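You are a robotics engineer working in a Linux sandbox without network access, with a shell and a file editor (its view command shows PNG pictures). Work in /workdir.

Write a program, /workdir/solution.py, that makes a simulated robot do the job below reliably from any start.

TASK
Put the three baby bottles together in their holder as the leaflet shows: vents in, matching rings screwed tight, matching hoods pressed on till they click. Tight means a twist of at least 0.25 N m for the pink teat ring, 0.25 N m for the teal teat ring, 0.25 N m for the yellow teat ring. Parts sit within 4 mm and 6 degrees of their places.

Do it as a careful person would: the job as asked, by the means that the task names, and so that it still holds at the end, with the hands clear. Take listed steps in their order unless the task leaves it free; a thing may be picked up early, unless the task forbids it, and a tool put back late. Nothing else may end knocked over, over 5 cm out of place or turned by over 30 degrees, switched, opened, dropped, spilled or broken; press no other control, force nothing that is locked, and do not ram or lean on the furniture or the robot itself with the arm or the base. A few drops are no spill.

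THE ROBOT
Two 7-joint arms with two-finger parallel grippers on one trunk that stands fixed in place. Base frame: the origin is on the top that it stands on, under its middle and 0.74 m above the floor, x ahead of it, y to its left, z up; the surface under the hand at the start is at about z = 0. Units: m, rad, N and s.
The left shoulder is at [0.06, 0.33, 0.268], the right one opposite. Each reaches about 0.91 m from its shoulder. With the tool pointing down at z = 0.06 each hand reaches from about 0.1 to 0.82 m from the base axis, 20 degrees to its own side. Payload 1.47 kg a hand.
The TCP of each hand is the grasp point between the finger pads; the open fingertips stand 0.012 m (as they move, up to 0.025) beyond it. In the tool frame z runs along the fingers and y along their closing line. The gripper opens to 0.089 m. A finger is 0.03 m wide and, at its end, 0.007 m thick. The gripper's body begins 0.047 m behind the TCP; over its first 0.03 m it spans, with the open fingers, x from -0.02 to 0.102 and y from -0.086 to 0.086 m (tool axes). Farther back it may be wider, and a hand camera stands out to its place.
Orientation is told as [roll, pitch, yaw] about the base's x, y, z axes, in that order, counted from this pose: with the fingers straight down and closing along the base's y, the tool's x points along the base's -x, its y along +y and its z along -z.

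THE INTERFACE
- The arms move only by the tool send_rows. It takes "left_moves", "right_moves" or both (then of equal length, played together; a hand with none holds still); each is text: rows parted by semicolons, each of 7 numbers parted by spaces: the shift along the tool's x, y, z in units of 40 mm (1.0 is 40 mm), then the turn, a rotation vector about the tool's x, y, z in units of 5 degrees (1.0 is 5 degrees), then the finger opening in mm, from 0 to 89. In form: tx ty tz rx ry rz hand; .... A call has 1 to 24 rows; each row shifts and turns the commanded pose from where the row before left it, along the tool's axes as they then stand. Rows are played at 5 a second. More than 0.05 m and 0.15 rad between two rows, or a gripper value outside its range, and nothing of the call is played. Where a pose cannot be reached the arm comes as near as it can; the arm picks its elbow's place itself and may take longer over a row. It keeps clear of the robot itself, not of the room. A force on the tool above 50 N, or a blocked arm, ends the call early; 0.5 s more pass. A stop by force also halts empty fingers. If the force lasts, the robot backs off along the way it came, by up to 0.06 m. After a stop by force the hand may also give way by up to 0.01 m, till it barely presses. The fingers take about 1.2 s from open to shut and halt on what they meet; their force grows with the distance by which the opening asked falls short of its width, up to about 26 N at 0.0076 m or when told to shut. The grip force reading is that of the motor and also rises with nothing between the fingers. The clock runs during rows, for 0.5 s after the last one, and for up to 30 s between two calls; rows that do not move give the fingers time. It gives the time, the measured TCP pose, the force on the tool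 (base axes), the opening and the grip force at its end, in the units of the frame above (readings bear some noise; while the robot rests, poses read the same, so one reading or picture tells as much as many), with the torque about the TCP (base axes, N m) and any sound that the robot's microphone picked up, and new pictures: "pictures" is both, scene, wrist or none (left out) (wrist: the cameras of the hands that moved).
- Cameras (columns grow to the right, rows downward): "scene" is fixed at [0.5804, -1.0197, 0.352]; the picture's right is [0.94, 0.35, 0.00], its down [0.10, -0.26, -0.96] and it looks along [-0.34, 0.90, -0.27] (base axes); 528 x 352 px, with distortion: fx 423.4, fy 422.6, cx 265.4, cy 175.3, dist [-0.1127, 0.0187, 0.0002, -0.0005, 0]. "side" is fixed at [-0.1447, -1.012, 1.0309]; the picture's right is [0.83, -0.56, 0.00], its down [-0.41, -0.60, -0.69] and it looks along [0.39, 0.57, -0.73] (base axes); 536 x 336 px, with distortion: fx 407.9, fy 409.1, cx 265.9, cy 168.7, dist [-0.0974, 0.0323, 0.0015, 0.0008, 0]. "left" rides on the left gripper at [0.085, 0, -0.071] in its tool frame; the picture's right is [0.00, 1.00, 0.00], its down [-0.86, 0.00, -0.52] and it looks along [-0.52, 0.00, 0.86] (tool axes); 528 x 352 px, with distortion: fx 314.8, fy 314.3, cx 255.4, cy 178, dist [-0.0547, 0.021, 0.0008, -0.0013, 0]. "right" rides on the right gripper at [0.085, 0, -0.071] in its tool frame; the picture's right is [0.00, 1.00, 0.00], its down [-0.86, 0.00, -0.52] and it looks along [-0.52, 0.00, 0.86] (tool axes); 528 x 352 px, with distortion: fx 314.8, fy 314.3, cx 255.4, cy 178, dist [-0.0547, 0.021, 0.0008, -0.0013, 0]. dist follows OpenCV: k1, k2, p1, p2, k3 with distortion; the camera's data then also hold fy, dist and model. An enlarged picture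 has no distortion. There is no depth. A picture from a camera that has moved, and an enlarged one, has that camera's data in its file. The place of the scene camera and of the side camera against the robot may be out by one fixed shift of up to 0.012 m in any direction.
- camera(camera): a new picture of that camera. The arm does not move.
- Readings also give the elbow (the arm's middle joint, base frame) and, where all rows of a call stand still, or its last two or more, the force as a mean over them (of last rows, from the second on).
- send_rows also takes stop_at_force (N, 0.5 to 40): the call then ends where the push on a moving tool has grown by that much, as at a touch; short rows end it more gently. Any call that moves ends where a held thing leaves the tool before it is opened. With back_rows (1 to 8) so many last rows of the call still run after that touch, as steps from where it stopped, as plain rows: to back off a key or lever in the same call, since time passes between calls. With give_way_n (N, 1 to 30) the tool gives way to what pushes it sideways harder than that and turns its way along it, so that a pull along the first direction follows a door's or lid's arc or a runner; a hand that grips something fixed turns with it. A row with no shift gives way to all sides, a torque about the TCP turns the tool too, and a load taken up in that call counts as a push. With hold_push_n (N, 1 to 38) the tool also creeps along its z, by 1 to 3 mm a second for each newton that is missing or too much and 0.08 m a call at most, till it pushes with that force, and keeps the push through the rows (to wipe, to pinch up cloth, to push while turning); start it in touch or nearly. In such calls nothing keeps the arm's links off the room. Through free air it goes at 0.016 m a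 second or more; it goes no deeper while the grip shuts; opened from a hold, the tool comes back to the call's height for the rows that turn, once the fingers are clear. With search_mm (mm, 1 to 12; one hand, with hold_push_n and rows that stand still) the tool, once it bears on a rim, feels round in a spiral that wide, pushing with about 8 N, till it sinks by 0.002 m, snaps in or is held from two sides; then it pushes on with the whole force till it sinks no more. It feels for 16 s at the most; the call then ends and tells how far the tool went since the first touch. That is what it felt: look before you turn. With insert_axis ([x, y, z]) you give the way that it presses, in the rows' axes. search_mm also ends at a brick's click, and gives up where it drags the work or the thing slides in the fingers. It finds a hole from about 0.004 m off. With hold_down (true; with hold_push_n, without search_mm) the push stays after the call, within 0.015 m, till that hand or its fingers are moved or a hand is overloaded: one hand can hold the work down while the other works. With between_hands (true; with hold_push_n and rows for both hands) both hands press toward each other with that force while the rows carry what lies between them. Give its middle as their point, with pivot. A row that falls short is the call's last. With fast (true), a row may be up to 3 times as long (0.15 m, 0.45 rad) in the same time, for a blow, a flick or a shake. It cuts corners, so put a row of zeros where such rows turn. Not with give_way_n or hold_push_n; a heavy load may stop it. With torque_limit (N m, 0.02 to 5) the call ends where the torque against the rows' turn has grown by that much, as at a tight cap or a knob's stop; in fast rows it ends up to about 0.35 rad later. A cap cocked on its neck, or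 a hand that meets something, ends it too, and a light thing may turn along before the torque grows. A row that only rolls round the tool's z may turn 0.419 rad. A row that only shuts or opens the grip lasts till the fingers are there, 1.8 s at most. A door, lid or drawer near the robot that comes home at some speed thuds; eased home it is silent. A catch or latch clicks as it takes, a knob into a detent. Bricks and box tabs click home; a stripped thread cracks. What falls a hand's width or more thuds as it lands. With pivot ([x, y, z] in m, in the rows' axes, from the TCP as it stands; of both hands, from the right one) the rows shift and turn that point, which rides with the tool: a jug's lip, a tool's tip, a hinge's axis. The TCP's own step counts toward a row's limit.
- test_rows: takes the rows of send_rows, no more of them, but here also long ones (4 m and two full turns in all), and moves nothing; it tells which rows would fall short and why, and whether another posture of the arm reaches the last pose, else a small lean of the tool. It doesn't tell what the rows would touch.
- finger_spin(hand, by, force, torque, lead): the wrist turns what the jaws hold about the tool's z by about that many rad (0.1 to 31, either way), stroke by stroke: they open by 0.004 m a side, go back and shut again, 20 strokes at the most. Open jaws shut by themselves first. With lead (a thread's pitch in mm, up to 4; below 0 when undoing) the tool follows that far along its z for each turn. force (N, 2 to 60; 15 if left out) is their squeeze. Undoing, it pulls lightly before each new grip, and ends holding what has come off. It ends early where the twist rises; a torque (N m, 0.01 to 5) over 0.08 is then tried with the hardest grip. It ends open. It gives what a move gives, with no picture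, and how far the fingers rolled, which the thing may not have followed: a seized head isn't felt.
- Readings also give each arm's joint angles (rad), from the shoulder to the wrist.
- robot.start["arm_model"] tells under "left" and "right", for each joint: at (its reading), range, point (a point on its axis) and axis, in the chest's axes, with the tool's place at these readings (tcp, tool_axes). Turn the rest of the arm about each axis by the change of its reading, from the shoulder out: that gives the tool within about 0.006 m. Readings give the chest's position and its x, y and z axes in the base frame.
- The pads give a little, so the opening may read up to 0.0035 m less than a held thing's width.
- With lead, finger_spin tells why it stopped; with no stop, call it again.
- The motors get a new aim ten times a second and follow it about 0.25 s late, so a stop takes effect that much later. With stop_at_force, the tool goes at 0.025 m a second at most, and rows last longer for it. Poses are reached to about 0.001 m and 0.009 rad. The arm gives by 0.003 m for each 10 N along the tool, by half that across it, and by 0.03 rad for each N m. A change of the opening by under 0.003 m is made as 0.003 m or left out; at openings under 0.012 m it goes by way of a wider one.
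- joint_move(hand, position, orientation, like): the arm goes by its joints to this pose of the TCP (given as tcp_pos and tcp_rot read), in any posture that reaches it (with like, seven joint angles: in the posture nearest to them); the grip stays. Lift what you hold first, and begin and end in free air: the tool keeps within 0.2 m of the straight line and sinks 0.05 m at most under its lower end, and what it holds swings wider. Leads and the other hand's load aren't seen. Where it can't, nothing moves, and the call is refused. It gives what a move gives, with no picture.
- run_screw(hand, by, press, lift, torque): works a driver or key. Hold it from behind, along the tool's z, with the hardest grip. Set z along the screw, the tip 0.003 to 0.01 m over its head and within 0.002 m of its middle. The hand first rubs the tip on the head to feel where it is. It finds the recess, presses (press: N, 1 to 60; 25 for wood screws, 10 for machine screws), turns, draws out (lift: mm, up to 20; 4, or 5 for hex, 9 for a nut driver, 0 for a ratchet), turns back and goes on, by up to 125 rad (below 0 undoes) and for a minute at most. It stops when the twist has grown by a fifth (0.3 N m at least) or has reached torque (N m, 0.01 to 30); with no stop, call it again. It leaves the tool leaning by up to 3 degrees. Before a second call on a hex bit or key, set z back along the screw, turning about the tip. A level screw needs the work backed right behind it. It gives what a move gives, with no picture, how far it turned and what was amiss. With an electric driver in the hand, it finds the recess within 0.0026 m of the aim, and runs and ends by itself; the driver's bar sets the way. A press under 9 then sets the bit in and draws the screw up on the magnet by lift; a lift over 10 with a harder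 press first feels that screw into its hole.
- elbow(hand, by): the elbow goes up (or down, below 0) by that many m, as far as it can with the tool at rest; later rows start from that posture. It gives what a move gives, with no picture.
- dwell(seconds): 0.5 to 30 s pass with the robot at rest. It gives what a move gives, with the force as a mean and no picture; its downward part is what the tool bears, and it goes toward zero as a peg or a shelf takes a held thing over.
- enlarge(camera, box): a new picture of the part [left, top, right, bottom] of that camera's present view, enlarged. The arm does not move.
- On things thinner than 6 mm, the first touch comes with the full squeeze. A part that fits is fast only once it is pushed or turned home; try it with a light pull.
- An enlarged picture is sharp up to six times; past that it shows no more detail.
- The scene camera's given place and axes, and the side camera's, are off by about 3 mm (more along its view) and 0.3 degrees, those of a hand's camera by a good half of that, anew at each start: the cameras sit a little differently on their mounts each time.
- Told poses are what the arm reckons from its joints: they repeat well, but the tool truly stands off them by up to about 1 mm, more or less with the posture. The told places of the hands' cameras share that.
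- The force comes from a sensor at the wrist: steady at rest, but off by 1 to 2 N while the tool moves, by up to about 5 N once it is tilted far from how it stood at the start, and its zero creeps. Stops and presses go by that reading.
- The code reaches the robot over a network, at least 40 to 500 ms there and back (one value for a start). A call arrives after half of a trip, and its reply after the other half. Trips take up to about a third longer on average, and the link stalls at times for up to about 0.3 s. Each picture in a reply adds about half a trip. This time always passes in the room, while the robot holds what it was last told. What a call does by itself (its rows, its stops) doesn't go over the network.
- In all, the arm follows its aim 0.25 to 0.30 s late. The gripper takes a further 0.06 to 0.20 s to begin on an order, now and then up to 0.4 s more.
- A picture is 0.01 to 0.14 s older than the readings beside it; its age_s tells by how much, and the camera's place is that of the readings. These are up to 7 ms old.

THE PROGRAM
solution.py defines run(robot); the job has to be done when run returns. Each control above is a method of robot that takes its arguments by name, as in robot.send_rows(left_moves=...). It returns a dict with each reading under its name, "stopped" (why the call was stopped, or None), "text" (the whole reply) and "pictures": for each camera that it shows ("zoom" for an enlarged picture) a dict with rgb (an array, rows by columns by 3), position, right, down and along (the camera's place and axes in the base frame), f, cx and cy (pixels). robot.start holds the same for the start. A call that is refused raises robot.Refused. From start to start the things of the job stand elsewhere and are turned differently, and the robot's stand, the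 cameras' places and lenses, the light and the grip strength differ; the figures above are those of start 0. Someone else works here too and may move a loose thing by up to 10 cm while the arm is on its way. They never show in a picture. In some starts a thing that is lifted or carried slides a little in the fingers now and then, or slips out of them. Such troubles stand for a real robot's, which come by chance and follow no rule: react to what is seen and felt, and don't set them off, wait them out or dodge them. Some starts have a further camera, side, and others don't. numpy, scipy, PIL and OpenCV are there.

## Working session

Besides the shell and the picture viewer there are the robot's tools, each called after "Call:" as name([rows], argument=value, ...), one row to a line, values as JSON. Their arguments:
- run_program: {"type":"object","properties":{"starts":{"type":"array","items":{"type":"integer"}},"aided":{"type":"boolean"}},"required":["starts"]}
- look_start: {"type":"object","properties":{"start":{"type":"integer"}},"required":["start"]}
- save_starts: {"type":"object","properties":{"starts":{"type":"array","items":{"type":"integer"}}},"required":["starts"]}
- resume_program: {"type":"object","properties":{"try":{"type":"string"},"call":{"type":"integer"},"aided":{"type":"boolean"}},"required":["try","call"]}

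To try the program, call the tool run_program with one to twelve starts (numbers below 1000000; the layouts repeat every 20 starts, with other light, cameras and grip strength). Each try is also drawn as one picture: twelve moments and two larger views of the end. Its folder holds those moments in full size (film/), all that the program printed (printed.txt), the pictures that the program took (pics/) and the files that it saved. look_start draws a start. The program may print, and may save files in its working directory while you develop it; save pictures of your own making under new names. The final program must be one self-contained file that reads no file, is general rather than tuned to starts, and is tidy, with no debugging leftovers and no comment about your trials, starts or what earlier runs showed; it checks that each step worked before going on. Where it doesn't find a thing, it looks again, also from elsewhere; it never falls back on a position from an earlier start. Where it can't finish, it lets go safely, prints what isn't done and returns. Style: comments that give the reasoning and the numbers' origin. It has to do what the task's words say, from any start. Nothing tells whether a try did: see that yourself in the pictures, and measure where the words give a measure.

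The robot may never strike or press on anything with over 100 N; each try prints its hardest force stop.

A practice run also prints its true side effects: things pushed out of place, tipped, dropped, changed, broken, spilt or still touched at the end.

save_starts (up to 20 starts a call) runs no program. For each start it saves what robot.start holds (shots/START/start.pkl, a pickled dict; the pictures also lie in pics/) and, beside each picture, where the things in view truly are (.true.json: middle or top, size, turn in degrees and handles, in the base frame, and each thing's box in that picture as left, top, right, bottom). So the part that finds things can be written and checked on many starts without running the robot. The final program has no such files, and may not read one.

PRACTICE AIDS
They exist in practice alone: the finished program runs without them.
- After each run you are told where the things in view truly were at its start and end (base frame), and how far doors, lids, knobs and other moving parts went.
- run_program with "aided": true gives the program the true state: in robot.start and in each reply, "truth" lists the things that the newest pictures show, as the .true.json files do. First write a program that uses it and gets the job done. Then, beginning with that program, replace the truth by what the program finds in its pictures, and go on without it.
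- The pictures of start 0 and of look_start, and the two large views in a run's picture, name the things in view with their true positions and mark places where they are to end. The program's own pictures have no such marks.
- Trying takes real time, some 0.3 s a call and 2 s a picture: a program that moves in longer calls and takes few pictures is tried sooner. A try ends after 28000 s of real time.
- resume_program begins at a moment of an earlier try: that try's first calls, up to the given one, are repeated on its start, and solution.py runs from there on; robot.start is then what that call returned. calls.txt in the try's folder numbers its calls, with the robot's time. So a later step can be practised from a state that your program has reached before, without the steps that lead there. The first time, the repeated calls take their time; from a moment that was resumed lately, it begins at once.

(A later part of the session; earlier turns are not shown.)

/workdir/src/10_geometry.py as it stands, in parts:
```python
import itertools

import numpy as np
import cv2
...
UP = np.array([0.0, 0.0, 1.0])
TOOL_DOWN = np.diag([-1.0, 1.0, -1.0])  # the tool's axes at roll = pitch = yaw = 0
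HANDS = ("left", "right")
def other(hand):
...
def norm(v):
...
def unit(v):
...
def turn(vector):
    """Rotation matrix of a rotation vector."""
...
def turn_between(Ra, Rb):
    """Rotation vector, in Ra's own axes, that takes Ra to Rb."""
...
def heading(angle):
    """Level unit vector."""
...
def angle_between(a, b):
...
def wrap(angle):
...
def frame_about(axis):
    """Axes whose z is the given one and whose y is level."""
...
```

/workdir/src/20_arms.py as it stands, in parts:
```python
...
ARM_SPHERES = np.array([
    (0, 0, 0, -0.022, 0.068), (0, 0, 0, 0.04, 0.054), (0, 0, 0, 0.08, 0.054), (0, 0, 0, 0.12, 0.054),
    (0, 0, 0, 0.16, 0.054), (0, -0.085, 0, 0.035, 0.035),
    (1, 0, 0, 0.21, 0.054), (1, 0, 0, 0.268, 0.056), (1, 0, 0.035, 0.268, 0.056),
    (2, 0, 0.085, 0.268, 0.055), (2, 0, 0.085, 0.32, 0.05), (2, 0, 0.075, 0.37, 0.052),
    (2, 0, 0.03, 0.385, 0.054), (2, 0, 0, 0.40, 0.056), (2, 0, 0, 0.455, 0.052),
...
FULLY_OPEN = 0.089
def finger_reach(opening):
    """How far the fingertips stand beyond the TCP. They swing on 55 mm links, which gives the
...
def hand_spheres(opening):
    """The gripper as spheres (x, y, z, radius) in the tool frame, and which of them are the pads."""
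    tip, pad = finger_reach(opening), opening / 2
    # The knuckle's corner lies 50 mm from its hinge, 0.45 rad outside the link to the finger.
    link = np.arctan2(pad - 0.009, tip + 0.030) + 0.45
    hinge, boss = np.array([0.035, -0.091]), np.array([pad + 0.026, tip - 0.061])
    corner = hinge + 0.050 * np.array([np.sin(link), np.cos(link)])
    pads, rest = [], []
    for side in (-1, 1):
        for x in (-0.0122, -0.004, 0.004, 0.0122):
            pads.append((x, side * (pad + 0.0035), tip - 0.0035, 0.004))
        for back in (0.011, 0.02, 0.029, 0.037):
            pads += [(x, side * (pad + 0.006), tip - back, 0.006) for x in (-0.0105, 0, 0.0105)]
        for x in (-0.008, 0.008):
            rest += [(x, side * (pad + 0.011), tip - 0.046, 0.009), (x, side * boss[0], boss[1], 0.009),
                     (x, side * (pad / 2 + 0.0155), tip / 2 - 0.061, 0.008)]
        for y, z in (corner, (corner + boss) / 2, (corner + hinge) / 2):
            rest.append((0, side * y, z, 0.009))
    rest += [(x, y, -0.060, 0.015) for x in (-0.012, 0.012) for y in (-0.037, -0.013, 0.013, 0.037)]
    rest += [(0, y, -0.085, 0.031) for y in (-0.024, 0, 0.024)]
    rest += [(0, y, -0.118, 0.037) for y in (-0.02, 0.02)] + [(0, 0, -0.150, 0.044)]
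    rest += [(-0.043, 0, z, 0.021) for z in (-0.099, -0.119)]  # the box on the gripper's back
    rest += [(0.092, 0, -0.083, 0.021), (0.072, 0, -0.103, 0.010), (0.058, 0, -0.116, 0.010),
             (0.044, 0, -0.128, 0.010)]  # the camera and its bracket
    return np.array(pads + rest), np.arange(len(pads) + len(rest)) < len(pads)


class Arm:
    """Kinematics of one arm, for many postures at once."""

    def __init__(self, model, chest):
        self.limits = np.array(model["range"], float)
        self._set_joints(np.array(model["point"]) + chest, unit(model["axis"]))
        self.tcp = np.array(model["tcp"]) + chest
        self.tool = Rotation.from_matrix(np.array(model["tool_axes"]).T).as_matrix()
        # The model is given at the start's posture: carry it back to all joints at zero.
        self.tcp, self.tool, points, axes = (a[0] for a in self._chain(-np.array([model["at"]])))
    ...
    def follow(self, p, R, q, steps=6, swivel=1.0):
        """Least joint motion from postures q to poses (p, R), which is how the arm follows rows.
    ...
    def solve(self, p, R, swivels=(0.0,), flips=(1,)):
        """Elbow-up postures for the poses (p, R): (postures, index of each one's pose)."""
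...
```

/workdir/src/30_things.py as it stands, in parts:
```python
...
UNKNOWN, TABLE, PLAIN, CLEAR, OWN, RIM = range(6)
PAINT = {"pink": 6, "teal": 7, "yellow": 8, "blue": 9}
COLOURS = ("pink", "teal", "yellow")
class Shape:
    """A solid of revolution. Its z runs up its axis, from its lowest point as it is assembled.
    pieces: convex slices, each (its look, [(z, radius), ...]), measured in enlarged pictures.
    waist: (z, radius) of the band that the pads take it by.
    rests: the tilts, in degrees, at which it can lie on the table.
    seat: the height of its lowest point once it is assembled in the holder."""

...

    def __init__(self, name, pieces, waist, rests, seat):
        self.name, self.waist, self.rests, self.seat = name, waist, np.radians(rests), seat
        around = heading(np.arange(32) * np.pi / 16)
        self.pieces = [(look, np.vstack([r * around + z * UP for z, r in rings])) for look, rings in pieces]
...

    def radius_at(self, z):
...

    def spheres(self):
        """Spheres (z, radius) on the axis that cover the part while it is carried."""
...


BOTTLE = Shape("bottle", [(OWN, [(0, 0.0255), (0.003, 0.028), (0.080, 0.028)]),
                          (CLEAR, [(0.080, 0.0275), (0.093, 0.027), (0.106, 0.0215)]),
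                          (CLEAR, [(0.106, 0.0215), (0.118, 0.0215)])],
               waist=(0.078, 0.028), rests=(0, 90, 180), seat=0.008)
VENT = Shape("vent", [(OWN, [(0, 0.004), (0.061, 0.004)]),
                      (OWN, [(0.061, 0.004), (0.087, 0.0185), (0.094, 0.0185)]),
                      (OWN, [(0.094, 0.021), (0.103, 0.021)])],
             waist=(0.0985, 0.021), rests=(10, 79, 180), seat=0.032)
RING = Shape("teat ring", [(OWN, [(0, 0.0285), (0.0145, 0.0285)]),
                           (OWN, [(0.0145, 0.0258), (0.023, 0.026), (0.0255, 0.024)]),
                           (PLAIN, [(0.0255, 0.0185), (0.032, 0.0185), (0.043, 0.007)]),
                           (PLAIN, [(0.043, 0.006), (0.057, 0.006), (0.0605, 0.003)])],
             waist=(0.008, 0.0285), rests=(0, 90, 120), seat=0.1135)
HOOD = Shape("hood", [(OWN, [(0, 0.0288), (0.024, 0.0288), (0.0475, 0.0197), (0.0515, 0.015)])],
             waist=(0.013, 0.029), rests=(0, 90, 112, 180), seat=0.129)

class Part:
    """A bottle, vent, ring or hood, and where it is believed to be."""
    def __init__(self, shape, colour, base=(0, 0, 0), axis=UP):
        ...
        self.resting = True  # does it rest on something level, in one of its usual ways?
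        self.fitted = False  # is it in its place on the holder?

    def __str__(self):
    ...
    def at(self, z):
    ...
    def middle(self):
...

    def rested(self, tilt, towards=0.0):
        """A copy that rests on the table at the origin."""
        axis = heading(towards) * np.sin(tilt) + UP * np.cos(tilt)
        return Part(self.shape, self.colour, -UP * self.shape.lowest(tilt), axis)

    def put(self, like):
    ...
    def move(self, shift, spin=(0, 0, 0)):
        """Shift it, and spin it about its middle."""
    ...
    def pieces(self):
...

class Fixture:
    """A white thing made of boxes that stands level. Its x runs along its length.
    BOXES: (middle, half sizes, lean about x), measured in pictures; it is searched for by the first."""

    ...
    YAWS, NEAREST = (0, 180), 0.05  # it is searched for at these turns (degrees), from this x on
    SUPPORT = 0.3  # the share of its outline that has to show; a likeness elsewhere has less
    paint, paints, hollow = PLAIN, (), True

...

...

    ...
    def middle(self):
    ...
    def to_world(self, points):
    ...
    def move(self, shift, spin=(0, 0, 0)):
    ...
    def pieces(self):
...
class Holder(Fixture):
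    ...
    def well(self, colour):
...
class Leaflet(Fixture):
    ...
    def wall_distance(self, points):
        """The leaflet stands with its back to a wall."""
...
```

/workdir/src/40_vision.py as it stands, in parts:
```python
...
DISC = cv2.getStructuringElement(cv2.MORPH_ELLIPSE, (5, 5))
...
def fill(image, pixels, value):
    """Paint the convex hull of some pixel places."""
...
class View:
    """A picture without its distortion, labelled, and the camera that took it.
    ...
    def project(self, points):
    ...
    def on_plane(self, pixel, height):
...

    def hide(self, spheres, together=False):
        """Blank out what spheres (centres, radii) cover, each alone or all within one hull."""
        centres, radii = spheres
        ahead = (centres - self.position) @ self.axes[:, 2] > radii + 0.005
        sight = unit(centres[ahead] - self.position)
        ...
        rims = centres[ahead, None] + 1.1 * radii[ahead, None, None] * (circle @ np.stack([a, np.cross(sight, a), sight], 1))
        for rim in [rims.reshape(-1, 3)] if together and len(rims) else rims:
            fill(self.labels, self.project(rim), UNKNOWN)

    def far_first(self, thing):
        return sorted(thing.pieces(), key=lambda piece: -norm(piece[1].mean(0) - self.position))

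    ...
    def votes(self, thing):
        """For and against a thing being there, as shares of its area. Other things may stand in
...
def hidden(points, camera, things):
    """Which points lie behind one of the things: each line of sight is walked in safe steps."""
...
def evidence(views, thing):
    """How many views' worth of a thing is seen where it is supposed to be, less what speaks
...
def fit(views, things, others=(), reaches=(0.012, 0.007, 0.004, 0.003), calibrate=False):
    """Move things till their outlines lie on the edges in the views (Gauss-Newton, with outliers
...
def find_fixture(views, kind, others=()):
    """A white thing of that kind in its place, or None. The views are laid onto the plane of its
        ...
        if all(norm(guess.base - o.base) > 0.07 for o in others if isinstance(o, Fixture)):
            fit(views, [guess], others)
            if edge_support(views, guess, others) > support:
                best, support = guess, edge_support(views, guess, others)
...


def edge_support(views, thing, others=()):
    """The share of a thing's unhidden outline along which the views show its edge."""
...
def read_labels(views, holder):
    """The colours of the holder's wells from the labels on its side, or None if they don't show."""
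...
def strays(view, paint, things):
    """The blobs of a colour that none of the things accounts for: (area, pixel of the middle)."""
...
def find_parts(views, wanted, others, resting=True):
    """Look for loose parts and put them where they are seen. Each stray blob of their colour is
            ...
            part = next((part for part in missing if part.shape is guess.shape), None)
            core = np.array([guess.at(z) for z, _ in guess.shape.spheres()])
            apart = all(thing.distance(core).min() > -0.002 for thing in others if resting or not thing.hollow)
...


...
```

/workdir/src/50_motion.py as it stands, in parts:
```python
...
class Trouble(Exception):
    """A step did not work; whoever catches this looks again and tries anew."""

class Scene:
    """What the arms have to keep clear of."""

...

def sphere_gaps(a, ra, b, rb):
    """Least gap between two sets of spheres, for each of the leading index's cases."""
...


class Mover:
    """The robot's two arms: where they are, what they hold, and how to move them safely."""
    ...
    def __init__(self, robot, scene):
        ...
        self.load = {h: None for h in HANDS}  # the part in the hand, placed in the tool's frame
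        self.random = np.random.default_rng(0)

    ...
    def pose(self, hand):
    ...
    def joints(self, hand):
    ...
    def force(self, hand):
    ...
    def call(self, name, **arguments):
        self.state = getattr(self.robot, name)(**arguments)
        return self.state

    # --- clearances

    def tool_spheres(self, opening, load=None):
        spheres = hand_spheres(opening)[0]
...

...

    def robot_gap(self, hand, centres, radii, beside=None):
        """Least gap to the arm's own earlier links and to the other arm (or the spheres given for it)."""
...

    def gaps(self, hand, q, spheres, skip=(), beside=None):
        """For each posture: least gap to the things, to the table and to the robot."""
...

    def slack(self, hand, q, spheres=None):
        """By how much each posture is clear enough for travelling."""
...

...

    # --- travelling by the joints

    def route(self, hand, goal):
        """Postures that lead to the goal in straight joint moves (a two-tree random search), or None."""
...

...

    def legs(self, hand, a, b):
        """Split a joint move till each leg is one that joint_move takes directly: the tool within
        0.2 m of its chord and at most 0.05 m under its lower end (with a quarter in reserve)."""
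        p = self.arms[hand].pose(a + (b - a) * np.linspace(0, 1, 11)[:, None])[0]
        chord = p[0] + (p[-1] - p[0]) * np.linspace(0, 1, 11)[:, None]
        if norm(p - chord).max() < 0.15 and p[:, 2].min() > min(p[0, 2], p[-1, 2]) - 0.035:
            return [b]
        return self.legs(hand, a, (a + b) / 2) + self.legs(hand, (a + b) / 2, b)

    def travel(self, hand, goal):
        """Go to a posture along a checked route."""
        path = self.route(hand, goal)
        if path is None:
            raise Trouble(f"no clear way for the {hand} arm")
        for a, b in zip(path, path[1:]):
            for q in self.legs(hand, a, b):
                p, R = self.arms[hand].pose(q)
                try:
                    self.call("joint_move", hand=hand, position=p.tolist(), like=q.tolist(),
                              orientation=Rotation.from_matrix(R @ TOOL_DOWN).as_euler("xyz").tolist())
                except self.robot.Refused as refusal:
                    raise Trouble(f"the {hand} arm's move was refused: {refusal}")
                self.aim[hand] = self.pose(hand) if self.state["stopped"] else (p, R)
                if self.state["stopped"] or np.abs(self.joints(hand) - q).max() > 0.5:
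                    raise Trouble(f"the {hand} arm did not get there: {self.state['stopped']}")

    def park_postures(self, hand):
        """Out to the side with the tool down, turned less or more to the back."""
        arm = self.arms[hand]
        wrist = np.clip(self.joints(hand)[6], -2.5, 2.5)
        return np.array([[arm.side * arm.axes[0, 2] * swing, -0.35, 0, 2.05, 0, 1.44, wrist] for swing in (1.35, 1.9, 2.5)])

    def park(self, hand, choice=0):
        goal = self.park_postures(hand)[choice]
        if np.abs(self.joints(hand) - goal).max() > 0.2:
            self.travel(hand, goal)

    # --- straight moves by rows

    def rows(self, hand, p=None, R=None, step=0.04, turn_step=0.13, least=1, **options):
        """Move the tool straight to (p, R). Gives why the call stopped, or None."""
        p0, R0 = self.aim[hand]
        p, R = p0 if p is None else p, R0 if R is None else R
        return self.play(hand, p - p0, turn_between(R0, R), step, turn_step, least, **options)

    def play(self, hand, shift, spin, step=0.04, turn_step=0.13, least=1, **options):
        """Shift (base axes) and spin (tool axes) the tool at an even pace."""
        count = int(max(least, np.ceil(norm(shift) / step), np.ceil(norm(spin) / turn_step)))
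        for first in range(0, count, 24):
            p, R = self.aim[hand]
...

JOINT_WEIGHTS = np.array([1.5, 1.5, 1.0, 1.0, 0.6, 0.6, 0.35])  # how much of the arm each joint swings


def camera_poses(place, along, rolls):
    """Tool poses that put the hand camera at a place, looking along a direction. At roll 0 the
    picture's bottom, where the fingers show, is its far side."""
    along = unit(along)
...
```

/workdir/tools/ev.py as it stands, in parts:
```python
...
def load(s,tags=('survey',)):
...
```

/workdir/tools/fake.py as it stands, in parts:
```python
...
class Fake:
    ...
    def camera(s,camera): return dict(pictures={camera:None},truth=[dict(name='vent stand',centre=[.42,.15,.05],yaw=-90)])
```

View /workdir/out/ev7.png

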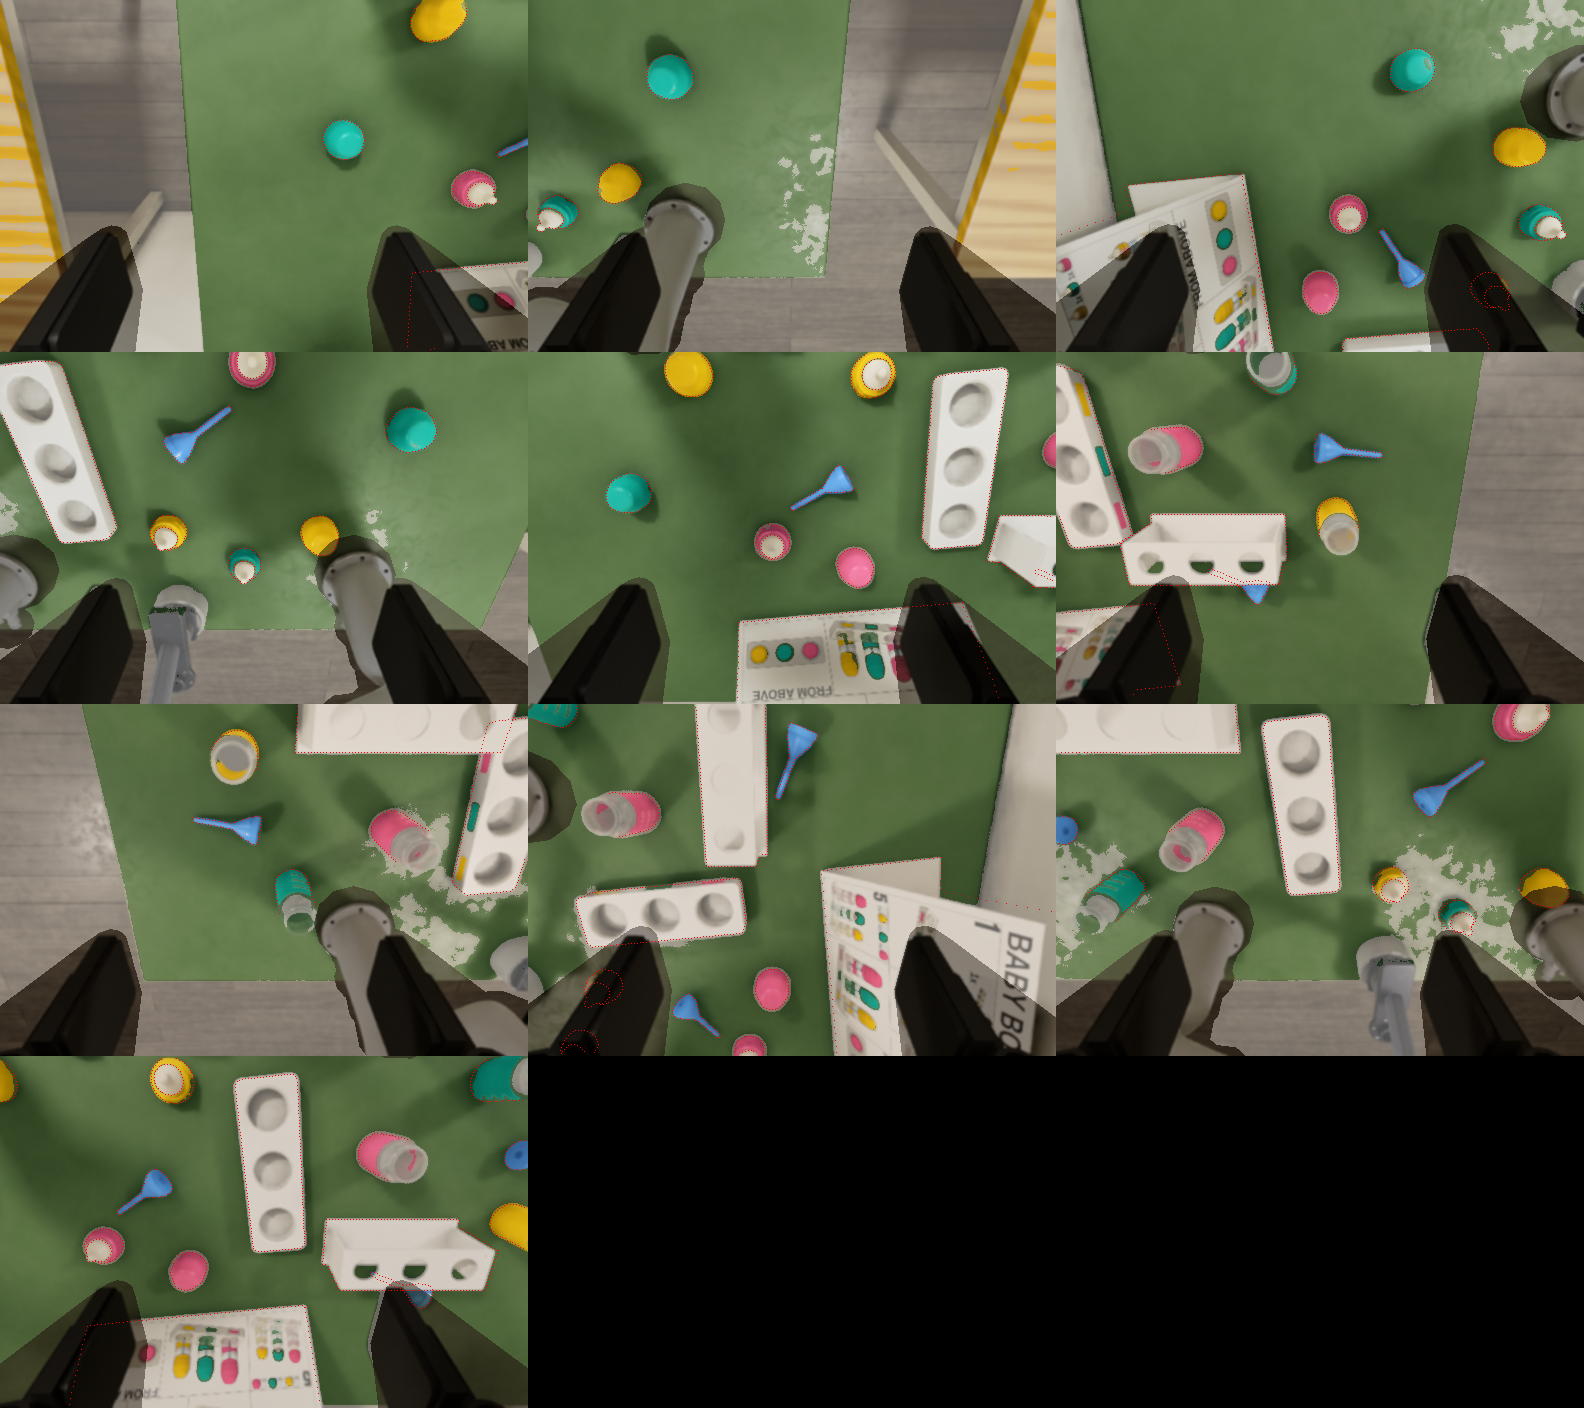

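```bash
cd /workdir && python3 - <<'EOF'
s=open('src/40_vision.py').read()
s=s.replace("""            fit(views, [guess], others)
            if edge_support""","""            fit(views, [guess], others, reaches=(0.016, 0.012, 0.009, 0.007, 0.005, 0.003))
            if edge_support""")
s=s.replace('''    def hide(self, spheres, together=False):
        """Blank out what spheres (centres, radii) cover, each alone or all within one hull."""
        centres, radii = spheres
''','''    def hide(self, centres, radii):
        """Blank out what these spheres cover."""
''')
s=s.replace("        for rim in [rims.reshape(-1, 3)] if together and len(rims) else rims:\n","        for rim in rims:\n")
s=s.replace("                guess.dbg = amount, sure\n","")
s=s.replace('''    def far_first(self, thing):''','''    def mask(self, thing):
        """The pixels that a thing covers, with two more all round."""
        covered = np.zeros(self.labels.shape, np.uint8)
        for _, points in thing.pieces():
            if ((points - self.position) @ self.axes[:, 2]).max() > 0.01:
                fill(covered, self.project(points), 1)
        return cv2.dilate(covered, DISC) > 0

    def far_first(self, thing):''')
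s=s.replace("np.array([guess.at(z) for z, _ in guess.shape.spheres()])","guess.spheres()[:, :3]")
open('src/40_vision.py','w').write(s)

s=open('src/30_things.py').read()
s=s.replace("SUPPORT = 0.3  #","SUPPORT = 0.4  #")
s=s.replace('''    waist: (z, radius) of the band that the pads take it by.
''','''    waist: where the pads take it: its z and its width there, how far that lies in from the
        fingertips at most, and how far below it they may reach without touching the table.
''')
s=s.replace('''    seat: the height of its lowest point once it is assembled in the holder."""''','''    seat: the height of its lowest point when it has been set in its place on the holder.
    entry: from how far above that it can meet anything on its way in."""''')
s=s.replace('''    def __init__(self, name, pieces, waist, rests, seat):
        self.name, self.waist, self.rests, self.seat = name, waist, np.radians(rests), seat
''','''    def __init__(self, name, pieces, waist, rests, seat, entry):
        self.name, self.waist, self.rests, self.seat, self.entry = name, waist, np.radians(rests), seat, entry
''')
a=s.index("    def spheres(self):"); b=s.index("\n\nBOTTLE = ")
s=s[:a].rstrip()+"\n"+s[b:]
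s=s.replace("waist=(0.078, 0.028), rests=(0, 90, 180), seat=0.008)","waist=(0.078, 0.056, 0.0145, 1), rests=(0, 90, 180), seat=0.008, entry=0.024)")
s=s.replace("waist=(0.0985, 0.021), rests=(10, 79, 180), seat=0.032)","waist=(0.0985, 0.042, 0.009, 1), rests=(79, 10, 180), seat=0.032, entry=0.094)")
s=s.replace("waist=(0.008, 0.0285), rests=(0, 90, 120), seat=0.1135)","waist=(0.011, 0.057, 0.008, 0.008), rests=(0, 90, 120), seat=0.1185, entry=0.017)")
s=s.replace("waist=(0.013, 0.029), rests=(0, 90, 112, 180), seat=0.129)","waist=(0.016, 0.0575, 0.0115, 0.012), rests=(0, 90, 112, 180), seat=0.130, entry=0.02)\nSHAPES = (BOTTLE, VENT, RING, HOOD)  # in the leaflet's order")
s=s.replace('''        self.fitted = False  # is it in its place on the holder?
''','''        self.fast = False  # has it been screwed tight or clicked on?
''')
s=s.replace('''    def rested(self, tilt, towards=0.0):
        """A copy that rests on the table at the origin."""
        axis = heading(towards) * np.sin(tilt) + UP * np.cos(tilt)
        return Part(self.shape, self.colour, -UP * self.shape.lowest(tilt), axis)
''','''    def copy(self, base=None, axis=None):
        return Part(self.shape, self.colour, self.base if base is None else base, self.axis if axis is None else axis)

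    def rested(self, tilt, towards=0.0, spot=(0, 0, 0)):
        """A copy that rests on the table with its middle over a spot."""
        axis = heading(towards) * np.sin(tilt) + UP * np.cos(tilt)
        return self.copy(spot - axis * [1, 1, 0] * self.shape.height / 2 - UP * self.shape.lowest(tilt), axis)

    def spheres(self):
        """Spheres (x, y, z, radius) on its axis that cover it."""
        shape, z = self.shape, np.linspace(0.008, self.shape.height - 0.008, 7)
        radii = np.maximum(shape.radius_at(z - 0.006), shape.radius_at(z + 0.006)) + 0.001
        return np.column_stack([self.base + z[:, None] * self.axis, radii])
''')
s=s.replace('''class Fixture:
''','''class Hold(Part):
    """A part as it sits at the fingers, placed in the tool's frame. Its axis leans from the tool's
    -z towards the camera by lean, and its point at height z lies at (x, depth) in that frame."""

    def __init__(self, part, lean, z, x, depth, width):
        axis = np.array([np.sin(lean), 0, -np.cos(lean)])
        super().__init__(part.shape, part.colour, np.array([x, 0, depth]) - z * axis, axis)
        self.part, self.width = part, width

    @classmethod
    def by_waist(cls, part, lean):
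        """A leaning finger's lower corner would meet the table before a low waist lay on the pad.
        The waist is then shifted towards that corner, 15 mm from the pad's middle."""
        z, width, inset, room = part.shape.waist
        sin, cos = max(abs(np.sin(lean)), 0.01), max(np.cos(lean), 0.3)
        across = np.clip(0.015 - 0.4 * room / sin, 0, 0.009)
        inset = np.clip((room - (0.015 - across) * sin) / cos, 0.005, inset)
        return cls(part, lean, z, -np.sign(lean) * across, finger_reach(width) - inset, width)

    def tool_poses(self, part, spins):
        """The parts are round, so the tool may stand at any spin about a part's axis."""
        R = frame_about(part.axis) @ turn(UP * spins[:, None]) @ frame_about(self.axis).T
        return part.base - R @ self.base, R

    def tool_pose(self, part, near):
        """Of these poses, the one whose axes are nearest to the given ones."""
        now = near @ self.axis
        R = turn(unit(np.cross(now, part.axis)) * angle_between(now, part.axis)) @ near
        return part.base - R @ self.base, R

    def carried(self, p, R):
        """The part in the room when the tool is at (p, R). It can slide and swing in the pads'
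        plane; out of it, it only seems to move, by the camera's own error."""
        part = self.copy(p + R @ self.base, R @ self.axis)
        part.freedom = lambda: (R, [0.006, 0.001, 0.006, 0.005, 0.2, 0.005])
        return part


class Fixture:
''')
open('src/30_things.py','w').write(s)

s=open('src/50_motion.py').read()
a=s.index("class Scene:"); b=s.index("def sphere_gaps(")
s=s[:a]+'''class Mast(Fixture):
    """The clamp and pole between the arms, triangulated from pictures, and ample room for the head
    on top of the pole. Its x is the base's -y."""
    BOXES = [((0, 0, 0.04), (0.052, 0.052, 0.05), 0), ((0, -0.028, 0.10), (0.03, 0.105, 0.025), 0),
             ((0, -0.095, 0.46), (0.02, 0.02, 0.38), 0.253), ((0, -0.13, 0.98), (0.11, 0.20, 0.24), 0)]


class Unseen(Fixture):
    """Until the leaflet is found, the far side of the table counts as taken up to above its height."""
    BOXES = [((0.85, 0, 0), (0.27, 1, 0.29), 0), ((0.85, 0, 0), (0.37, 1, 0.19), 0)]


class Scene:
    """What is believed to be where."""

    def __init__(self):
        self.parts = [Part(shape, "blue" if shape is VENT else colour) for shape in SHAPES for colour in COLOURS]
        self.stacks = {colour: [] for colour in COLOURS}  # the parts in each well, from the bottom up
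        self.holder = self.stand = self.leaflet = None
        self.mast = Mast(yaw=-np.pi / 2)

    def things(self):
        return [part for part in self.parts if part.seen] + [f for f in (self.holder, self.stand, self.leaflet) if f]

    def loose(self):
        return [part for part in self.parts if not any(part in stack for stack in self.stacks.values())]

    def seat(self, part, colour):
        """The part as it would sit next in a well."""
        stack = self.stacks[colour]
        below = stack[-1].base if stack else self.holder.well(colour)
        return part.copy([below[0], below[1], part.shape.seat], UP)

    def distance(self, points, skip=()):
        """From each point to the nearest thing, up to 0.15 m; the table itself is not counted."""
        far_side = self.leaflet.wall_distance(points) if self.leaflet else Unseen().distance(points)
        out = np.minimum(np.minimum(self.mast.distance(points), far_side), 0.15)
        low = points[..., 2] < 0.36
        for thing in self.things():
            if thing not in skip:
                out[low] = np.minimum(out[low], thing.distance(points[low]))
        return out


'''+s[b:]
a=s.index("    def tool_spheres("); b=s.index("    def robot_gap(")
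s=s[:a]+'''    def tool_spheres(self, hand):
        spheres = hand_spheres(self.opening(hand))
        return np.vstack([spheres, self.load[hand].spheres()]) if self.load[hand] else spheres

    def body(self, hand, q=None):
        """The spheres of an arm as it stands, or in a posture."""
        centres, radii = self.arms[hand].spheres(self.joints(hand) if q is None else q, self.tool_spheres(hand))
        return centres[0], radii

'''+s[b:]
a=s.index("    def slack("); b=s.index("    # --- travelling by the joints")
s=s[:a]+'''    def slack(self, hand, q):
        """By how much each posture is clear enough for travelling."""
        things, table, robot = self.gaps(hand, q, self.tool_spheres(hand))
        return np.minimum.reduce([things - self.THING_GAP, (table - self.TRAVEL_HEIGHT) / 3, robot - self.ROBOT_GAP])

'''+s[b:]
a=s.index("    def travel("); b=s.index("JOINT_WEIGHTS = ")
s=s[:a]+'''    def travel(self, hand, goal):
        """Go to a posture along a checked route; False if there is none. Where the robot refuses a
        leg or takes another posture than the one asked, a new route is sought from there."""
        for attempt in range(4):
            path = self.route(hand, goal)
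            if path is None:
                return False
            legs = [q for a, b in zip(path, path[1:]) for q in self.legs(hand, a, b, 0.15 / (1 + 2 * attempt))]
            if all(self.leg(hand, q) for q in legs):
                return True
        return False

    def leg(self, hand, q):
        p, R = self.arms[hand].pose(q)
        try:
            self.call("joint_move", hand=hand, position=p.tolist(), like=q.tolist(),
                      orientation=Rotation.from_matrix(R @ TOOL_DOWN).as_euler("xyz").tolist())
        except self.robot.Refused:
            return False
        self.aim[hand] = self.pose(hand) if self.state["stopped"] else (p, R)
        if self.state["stopped"]:
            raise Trouble(f"the {hand} arm was stopped: {self.state['stopped']}")
        return np.abs(self.joints(hand) - q).max() < 0.5

    def parked(self, hand):
        """Out to the side, with the tool down."""
        arm = self.arms[hand]
        return np.array([arm.side * arm.axes[0, 2] * 1.35, -0.35, 0, 2.05, 0, 1.44, np.clip(self.joints(hand)[6], -2.5, 2.5)])

    def park(self, hand):
        return np.abs(self.joints(hand) - self.parked(hand)).max() < 0.2 or self.travel(hand, self.parked(hand))

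    def use(self, hand):
        """Get the other arm out of this one's way, this one giving way first if it has to."""
        if not (self.park(other(hand)) or (self.park(hand) and self.park(other(hand)))):
            raise Trouble(f"no clear way for the {other(hand)} arm")

    # --- moving by rows

    def trace(self, hand, poses, **options):
        """Lead the tool through poses, one a row. Gives why the call stopped, or None."""
        for first in range(0, len(poses), 24):
            chain, lines = [self.aim[hand]] + poses[first:first + 24], []
            for (p0, R0), (p, R) in zip(chain, chain[1:]):
                numbers = [*((p - p0) @ R0 / 0.04), *(np.degrees(turn_between(R0, R)) / 5), self.asked[hand] * 1000]
                lines.append(" ".join(f"{n:.5f}" for n in numbers))
            self.call("send_rows", **{hand + "_moves": ";".join(lines)}, **options)
            # After a stop or a held push, the robot's aim is about where the tool is.
            self.aim[hand] = self.pose(hand) if self.state["stopped"] or "hold_push_n" in options else chain[-1]
            if self.state["stopped"]:
                return self.state["stopped"]

    def rows(self, hand, p=None, R=None, step=0.025, least=1, **options):
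        """Move the tool straight to (p, R), by step or 0.1 rad a row at the most."""
        p0, R0 = self.aim[hand]
        shift, spin = np.zeros(3) if p is None else p - p0, np.zeros(3) if R is None else turn_between(R0, R)
        count = int(max(least, np.ceil(norm(shift) / step), np.ceil(norm(spin) / 0.1)))
        return self.trace(hand, [(p0 + shift * k, R0 @ turn(spin * k)) for k in np.arange(1, count + 1) / count], **options)

    def slide(self, hand, p, R=None, **options):
        """A straight move that has to get there. Rows that the robot can't follow end short silently."""
        R = self.aim[hand][1] if R is None else R
        for _ in range(3):  # after a stop the aim is known only to a few mm, which a second go makes up
            stopped = self.rows(hand, p, R, **options)
            now, axes = self.pose(hand)
            if not stopped and norm(now - p) < 0.0015 and norm(turn_between(axes, R)) < 0.02:
                return
            self.aim[hand] = now, axes
            if stopped or norm(now - p) > 0.02:
                break
        if stopped or norm(now - p) > 0.003 or norm(turn_between(axes, R)) > 0.05:
            raise Trouble(f"the {hand} hand did not get there: {stopped or 'out of reach'}")

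    def grip(self, hand, opening):
        self.asked[hand] = min(opening, FULLY_OPEN)
        self.rows(hand)

    def press(self, hand, newtons, free, deepest):
        """Push down with a force, free being the reading in the air, but not below the TCP height
        deepest. The arm gives 0.3 mm a newton; 1.5 mm a row keeps the push from overshooting."""
        for _ in range(5):
            short = newtons - (self.force(hand)[2] - free)
            if abs(short) < 1.5 or (short > 0 and self.pose(hand)[0][2] < deepest):
                break
            self.rows(hand, self.aim[hand][0] - UP * np.clip(short * 0.0003, -0.012, 0.004), step=0.0015)


'''+s[b:]
s=s.replace('''    def legs(self, hand, a, b):
        """Split a joint move till each leg is one that joint_move takes directly: the tool within
        0.2 m of its chord and at most 0.05 m under its lower end (with a quarter in reserve)."""''','''    def legs(self, hand, a, b, bow):
        """Split a joint move till each leg is one that joint_move takes directly: the tool within
        bow of its chord (0.2 m are allowed) and 0.035 m under its lower end (0.05 m are allowed)."""''')
s=s.replace("if norm(p - chord).max() < 0.15 and","if norm(p - chord).max() < bow and")
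s=s.replace("self.legs(hand, a, (a + b) / 2) + self.legs(hand, (a + b) / 2, b)","self.legs(hand, a, (a + b) / 2, bow) + self.legs(hand, (a + b) / 2, b, bow)")
s=s.replace('''        self.state = getattr(self.robot, name)(**arguments)
        return self.state
''','''        self.state = getattr(self.robot, name)(**arguments)
        self.heard += str(self.state.get("heard") or "")
''')
s=s.replace('''        self.random = np''','''        self.heard = ""  # the sounds so far
        self.random = np''')
a=s.index("\n\ndef camera_poses(")
cam=s[a:]; s=s[:a]
open('src/50_motion.py','w').write(s.rstrip()+"\n\n\n")

s=open('src/20_arms.py').read()
s=s.replace('"""The gripper as spheres (x, y, z, radius) in the tool frame, and which of them are the pads."""','"""The gripper as spheres (x, y, z, radius) in the tool frame."""')
s=s.replace("return np.array(pads + rest), np.arange(len(pads) + len(rest)) < len(pads)","return np.array(pads + rest)")
s=s.replace("\n\nclass Arm:",cam.rstrip()+"\n\n\nclass Arm:")
open('src/20_arms.py','w').write(s)
s=open('src/10_geometry.py').read()
s=s.replace("import itertools\n","import itertools\nfrom collections import Counter, namedtuple\n")
open('src/10_geometry.py','w').write(s)
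EOF
cat > src/60_eyes.py <<'EOF'
# ----------------------------------------------------------------------------- looking


class Eyes:
    """Keeps the scene up to date with the hand cameras, which see best and can be taken anywhere."""

    # For the left arm: the camera's place, and the bearing and slant of its view in degrees.
    # With their mirror images, these views show the table from both sides, past the arms' feet.
    SURVEY = [((0.22, 0.50, 0.50), 0, 20), ((0.42, 0.52, 0.48), 180, 28), ((0.48, 0.33, 0.50), -90, 15),
              ((0.42, 0.14, 0.48), 180, 28), ((0.20, 0.12, 0.50), 0, 22)]
    NOOKS = [(0.0, 0.55), (0.0, 0.15), (0.55, 0.3), (0.55, 0.65), (0.25, 0.72), (0.45, 0.05), (-0.08, 0.33)]

    def __init__(self, mover):
        self.mover, self.scene = mover, mover.scene
        self.mounts = {hand: np.zeros(6) for hand in HANDS}
        self.calibrated = False

    # --- taking views

    def view(self, hand, depth=2.0):
        """A picture, with the robot blanked out as far as it is nearer than depth. A part in the
        hand is measured first, since it stands in front of the fingers."""
        mover = self.mover
        view = View(mover.robot.camera(camera=hand)["pictures"][hand], self.mounts[hand])
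        p, R = mover.pose(hand)
        if mover.load[hand]:
            view.labels[view.mask(self.measure_load(view, mover.load[hand], p, R))] = UNKNOWN
        pad, tip = mover.opening(hand) / 2 - 0.001, finger_reach(mover.opening(hand)) + 0.0015
        for side in (-1, 1):
            finger = [(x, side * (pad + out), tip - back) for x in (-0.0165, 0.0165)
                      for out, back in ((0, 0), (0.01, 0), (0, 0.07), (0.02, 0.04), (0.04, 0.07))]
            fill(view.labels, view.project(p + finger @ R.T), UNKNOWN)
        for arm in HANDS:
            centres, radii = mover.body(arm)
            near = norm(centres - view.position) - radii < depth
            if arm == hand:
                near[len(ARM_SPHERES) - 4:] = False  # its own wrist is behind the camera
            view.hide(centres[near], radii[near])
        self.set_backdrop(view)
        return view

    def set_backdrop(self, view):
        for thing in filter(None, (self.scene.mast, self.scene.leaflet)):
            view.backdrop |= view.mask(thing)

    def measure_load(self, view, hold, p, R):
        """Where the part now sits in the fingers. It may have swung about the pads."""
        grip, fits = hold.carried(p, R).at(hold.shape.waist[0]), []
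        for swing in (0, 0.25, -0.25, 0.55, -0.55):
            part = hold.carried(p, R)
            part.move(np.zeros(3), R[:, 1] * swing)
            part.move(grip - part.at(hold.shape.waist[0]))
            fit([view], [part], reaches=(0.012, 0.008, 0.006, 0.004, 0.003, 0.002, 0.0015))
            fits.append((edge_support([view], part) + evidence([view], part)[1], part))
            if fits[-1][0] > 1.7:
                break
        score, part = max(fits, key=lambda pair: pair[0])
        if score > 1.0:
            hold.base, hold.axis = (part.base - p) @ R, part.axis @ R
        return part

    def look_from(self, hand, places, alongs, rolls=(0, 0.3, -0.3, 0.6, -0.6)):
        """Take a camera to the handiest of these places. Gives a list of one view, or of none."""
        mover, rolls = self.mover, np.array(rolls)
        mover.use(hand)
        poses = [camera_poses(place, along, rolls) for place, along in zip(places, alongs)]
        q, index = mover.arms[hand].solve(*(np.concatenate(column) for column in zip(*poses)), swivels=(0, 0.6, -0.6))
        cost = norm((q - mover.joints(hand)) * JOINT_WEIGHTS) + np.abs(q[:, 2]) + 3 * np.abs(rolls[index % len(rolls)])
        clear = mover.slack(hand, q) >= 0 if len(q) else []
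        return [self.view(hand)] if any(mover.travel(hand, q[i]) for i in [i for i in np.argsort(cost) if clear[i]][:3]) else []

    def look_at(self, point, bearings, slants=(0.5, 0.25), distances=(0.38,), past=()):
        """One view of a point along one of the bearings, if either camera can get it."""
        things = [thing for thing in self.scene.things() if thing not in past and thing.distance(point[None])[0] > 0.003]
        for slant, hand in itertools.product(slants, HANDS[::1 if point[1] > 0 else -1]):
            alongs = [heading(bearing) * np.sin(slant) - UP * np.cos(slant) for bearing in bearings]
            sights = [(point - along * far, along) for along in alongs for far in distances
                      if not hidden(point[None], point - along * far, things)[0]]
            views = self.look_from(hand, *zip(*sights), rolls=(0, 0.5, -0.5, 1.2, -1.2, np.pi)) if sights else []
            if views:
                return views
        return []

    def look_round(self, point):
        """Views of a point from three sides."""
        first = self.mover.random.uniform(0, 2.1)
        return [view for k in range(3) for view in self.look_at(point, first + 2.1 * k + np.array([0, 0.5, -0.5]))]

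    # --- the whole table

    def survey(self):
        """Look the table over, and bring the scene into line with what shows."""
        scene, mover, views = self.scene, self.mover, []
        for hand in sorted(HANDS, key=lambda hand: -norm(mover.joints(hand) - mover.parked(hand))):
            side = mover.arms[hand].side
            for place, bearing, slant in self.SURVEY:
                along = heading(side * np.radians(bearing)) * np.sin(np.radians(slant)) - UP * np.cos(np.radians(slant))
                views += self.look_from(hand, [np.array(place) * [1, side, 1]], [along])
        self.find_fixtures(views)
        self.check_parts(views)
        self.search(views)
        if not self.calibrated:
            fit(views, [thing for thing in scene.things() if thing is not scene.leaflet], scene.things(),
                reaches=(0.008, 0.006, 0.005, 0.004, 0.003, 0.003), calibrate=True)
            self.calibrated = True
        if scene.holder.order is None:
            self.read_holder(views)

    def find_fixtures(self, views):
        scene = self.scene
        scene.leaflet = find_fixture(views, Leaflet) or scene.leaflet
        for view in views:
            self.set_backdrop(view)
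        others = [thing for thing in scene.things() if thing not in (scene.holder, scene.stand)]
        if scene.holder:
            self.follow_holder(views)
        else:
            scene.holder = find_fixture(views, Holder, others)
        if not scene.holder:
            for y in (0.2, -0.2):
                views += self.look_round(np.array([0.25, y, 0.0]))
            scene.holder = find_fixture(views, Holder, others)
        if not scene.holder:
            raise Trouble("the holder is not to be seen")
        scene.stand = find_fixture(views, Stand, others + [scene.holder]) or scene.stand

    def follow_holder(self, views):
        """Fit the holder anew, or find it if it has been moved; what is in it goes along."""
        scene, holder = self.scene, self.scene.holder
        before, others = Holder(holder.base, holder.yaw), [thing for thing in scene.things() if thing is not holder]
        fit(views, [holder], others)
        if edge_support(views, holder, others) < 0.5:
            found = find_fixture(views, Holder, [thing for thing in others if isinstance(thing, Fixture)]) or before
            holder.base, holder.yaw = found.base, before.yaw + wrap(2 * (found.yaw - before.yaw)) / 2
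        if norm(holder.base - before.base) + 0.1 * abs(holder.yaw - before.yaw) > 0.003:
            for part in itertools.chain(*scene.stacks.values()):
                part.base = holder.to_world((part.base - before.base) @ before.axes)

    def check_parts(self, views):
        """Forget the places of the parts that are no longer there."""
        for part in self.scene.loose():
            part.seen = part.seen and self.shows(views, part)
        for colour, stack in self.scene.stacks.items():
            while stack and not self.stack_shows(views, colour):
                part = stack.pop()
                part.seen = part.fast = False

    def shows(self, views, part, within=0.03):
        """Fit a part where it is believed to be. Is it there?"""
        others, fitted = [thing for thing in self.scene.things() if thing is not part], part.copy()
        fitted.resting = part.resting
        fit(views, [fitted], others)
        amount, sure = evidence(views, fitted)
        there = amount > 0.15 and sure > 0.5 and edge_support(views, fitted, others) > 0.3
        if there and norm(fitted.middle - part.middle) < within:
            part.put(fitted)
            return True
        return False

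    def stack_shows(self, views, colour):
        """The same for the top part in a well, which tells where those under it are. A bottle has
        2 mm of play in its well."""
        stack = self.scene.stacks[colour]
        if not self.shows(views, stack[-1], within=0.006):
            return False
        for part in stack:
            part.base[:2] = stack[-1].base[:2]
        return True

    def search(self, views):
        """Find the parts whose places are unknown: in the views at hand, then from round where they
        were last, then in the nooks that those views show badly."""
        def missing():
            return [part for part in self.scene.parts if not part.seen and part not in self.given_up]

        last = [part.middle * [1, 1, 0] for part in missing() if part.base.any()]
        nooks = [np.array([x, side * y, 0.0]) for side in (1, -1) for x, y in self.NOOKS]
        for spots in ([], last, nooks):
            if missing():
                for spot in spots:
                    views += self.look_round(spot) if spots is last else self.look_at(spot, np.arange(8) * np.pi / 4)
                find_parts(views, missing(), self.scene.things())
                find_parts(views, missing(), self.scene.things(), resting=False)

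    def read_holder(self, views):
        """The labels are on one of the holder's long sides; look at either till they can be read."""
        holder = self.scene.holder
        for aside, side in itertools.product((0, 0.5, -0.5), (1, -1)):
            holder.order = read_labels(views, holder)
            if holder.order:
                return
            bearings = holder.yaw - side * np.pi / 2 + aside + np.array([0, 0.25, -0.25])
            views += self.look_at(holder.to_world([0, side * 0.042, 0.016]), bearings, (0.7, 0.5, 0.35), (0.36, 0.3, 0.44))
        raise Trouble("the holder's labels can't be read")

    # --- close by

    def check_round(self, view, point):
        """Make sure that nothing within the hand's sweep of a point has come or gone."""
        things = self.scene.things()
        gone = [part for part in self.scene.loose() if part.seen and norm((part.middle - point)[:2]) < 0.15
                and np.subtract(*view.votes(part)) < -0.3]
        come = [centre for paint in PAINT.values() for area, centre in strays(view, paint, things)
                if area > 6e-4 and norm((view.on_plane(centre, 0.03) - point)[:2]) < 0.15]
        if gone or come:
            raise Trouble("something has been moved")


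EOF
sed -i 's/        self.calibrated = False/        self.calibrated = False\n        self.given_up = []  # parts that are no longer searched for/' src/60_eyes.py
cat > src/70_plans.py <<'EOF'
# ----------------------------------------------------------------------------- planning

# A way to have the hand at a part. part: as it then stands; (p, R): the tool's pose there;
# q: the postures from there back to where the empty hand hovers, at the given opening;
# lift: the corners of the loaded hand's path, from p on; q_lifted: the posture at its end.
Way = namedtuple("Way", "cost hand hold part p R q opening lift q_lifted")

SPINS = np.radians(np.arange(0, 360, 15))
LEANS = np.radians([0, 180] + [sign * lean for lean in (15, 30, 45, 60, 75, 90, 110, 135) for sign in (-1, 1)])


def way_back(p, R, opening):
    """The empty hand comes in along its own axis over the last 65 mm, which takes the fingertips
    past the tallest part. Gives where that begins, and where it hovers before, at travel height."""
    spheres, near = hand_spheres(opening), p - 0.065 * R[..., 2]
    slant = unit(UP - R[..., 2])
    lowest = near[..., 2] + (R[..., 2, :] @ spheres[:, :3].T - spheres[:, 3]).min(-1)
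    rise = np.maximum((Mover.TRAVEL_HEIGHT - lowest) / np.maximum(slant[..., 2], 0.5), 0.03)
    return near, near + slant * rise[..., None]


def stations(corners):
    """Points along the lines between corners, closer at each line's start."""
    return np.stack([corners[0]] + [a + (b - a) * k for a, b in zip(corners, corners[1:]) for k in (0.15, 0.35, 0.6, 1)], -2)


class Planner:
    """Chooses hands, holds and postures. A cost of 1 is as bad as a tool that leans by 1 rad."""

    def __init__(self, mover):
        self.mover, self.scene = mover, mover.scene

    def along(self, hand, q, p, R, spheres, close, beside):
        """Follow paths (p, R)[path, station] from postures q. Gives the postures and a cost at each
        station, infinite where it won't do. The things in close are those being worked on, whose
        places are known to a millimetre; the others get at least twice that."""
        mover, arm, shape = self.mover, self.mover.arms[hand], p.shape[:2]
        p, R = p.reshape(-1, 3), np.broadcast_to(R, shape + (3, 3)).reshape(-1, 3, 3)
        q, good = arm.follow(p, R, np.repeat(q, shape[1], 0), steps=9)
        things, table, robot = mover.gaps(hand, q, spheres, close, beside)
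        points = p[:, None] + spheres[:, :3] @ np.swapaxes(R, 1, 2)
        for thing in (thing for thing in close if thing not in self.lifted):
            good &= (thing.distance(points) - spheres[:, 3]).min(1) > 0.001
        good &= (things > 0.0025) & (table > 0.002) & (robot > 0.01) & (arm.room(q) > 0)
        tight = np.clip(1 - np.array([things / 0.02, robot / 0.04, arm.room(q) / 0.3]), 0, 1)
        cost = np.where(good, [1.5, 1, 0.5] @ tight ** 2, np.inf).reshape(shape)
        q = q.reshape(shape + (7,))
        # Near a singular posture the joints race, and the robot would not follow as reckoned.
        cost[:, 1:] += np.where(np.abs(np.diff(q, axis=1)).max(2) > 0.6, np.inf, 0)
        return q, cost

    def ways(self, hand, hold, part, lift=None, under=(), gape=0.02):
        """The ways for a hand to come to a part with its fingers wider by gape, and if a lift is
        given, to go along that with the part; the best first. The other arm is taken as parked."""
        mover, opening = self.mover, hold.width + gape
        beside, wide, shut = mover.body(other(hand), mover.parked(other(hand))), hand_spheres(opening), hand_spheres(hold.width)
        p, R = hold.tool_poses(part, SPINS)
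        points = p[:, None] + shut[:, :3] @ np.swapaxes(R, 1, 2)
        free = (np.minimum(self.scene.distance(points, [hold.part]), points[..., 2]) - shut[:, 3]).min(1) > 0.001
        if not free.any():
            return []
        q, index = mover.arms[hand].solve(p[free], R[free], swivels=(0, 0.7, -0.7), flips=(1, -1))
        if not len(q):
            return []
        p, R = p[free][index], R[free][index]
        self.lifted = [hold.part] * (part is not hold.part)
        back, cost = self.along(hand, q, stations([p, *way_back(p, R, opening)]), R[:, None], wide, [hold.part, part, *under], beside)
        cost, lifted = cost.max(1), q
        if lift is not None:
            self.lifted = [hold.part]
            path, more = self.along(hand, q, stations([p + step for step in lift]), R[:, None], shut, [hold.part, *under], beside)
            cost, lifted = np.maximum(cost, more.max(1)), path[:, -1]
        cost += angle_between(R[..., 2], -UP) ** 2 + 2 * R[:, 2, 1] ** 2 + 0.15 * np.abs(q[:, 2]) + 0.08 * np.abs(q[:, 4])
        cost += 0.04 * norm((q - mover.joints(hand)) * JOINT_WEIGHTS) + 0.03 * np.abs(q[:, 6]) + 30 * (0.02 - gape)
        return [Way(cost[i], hand, hold, part, p[i], R[i], back[i], opening, lift, lifted[i])
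                for i in np.argsort(cost) if cost[i] < np.inf]
EOF
```

```text
(no output)
```

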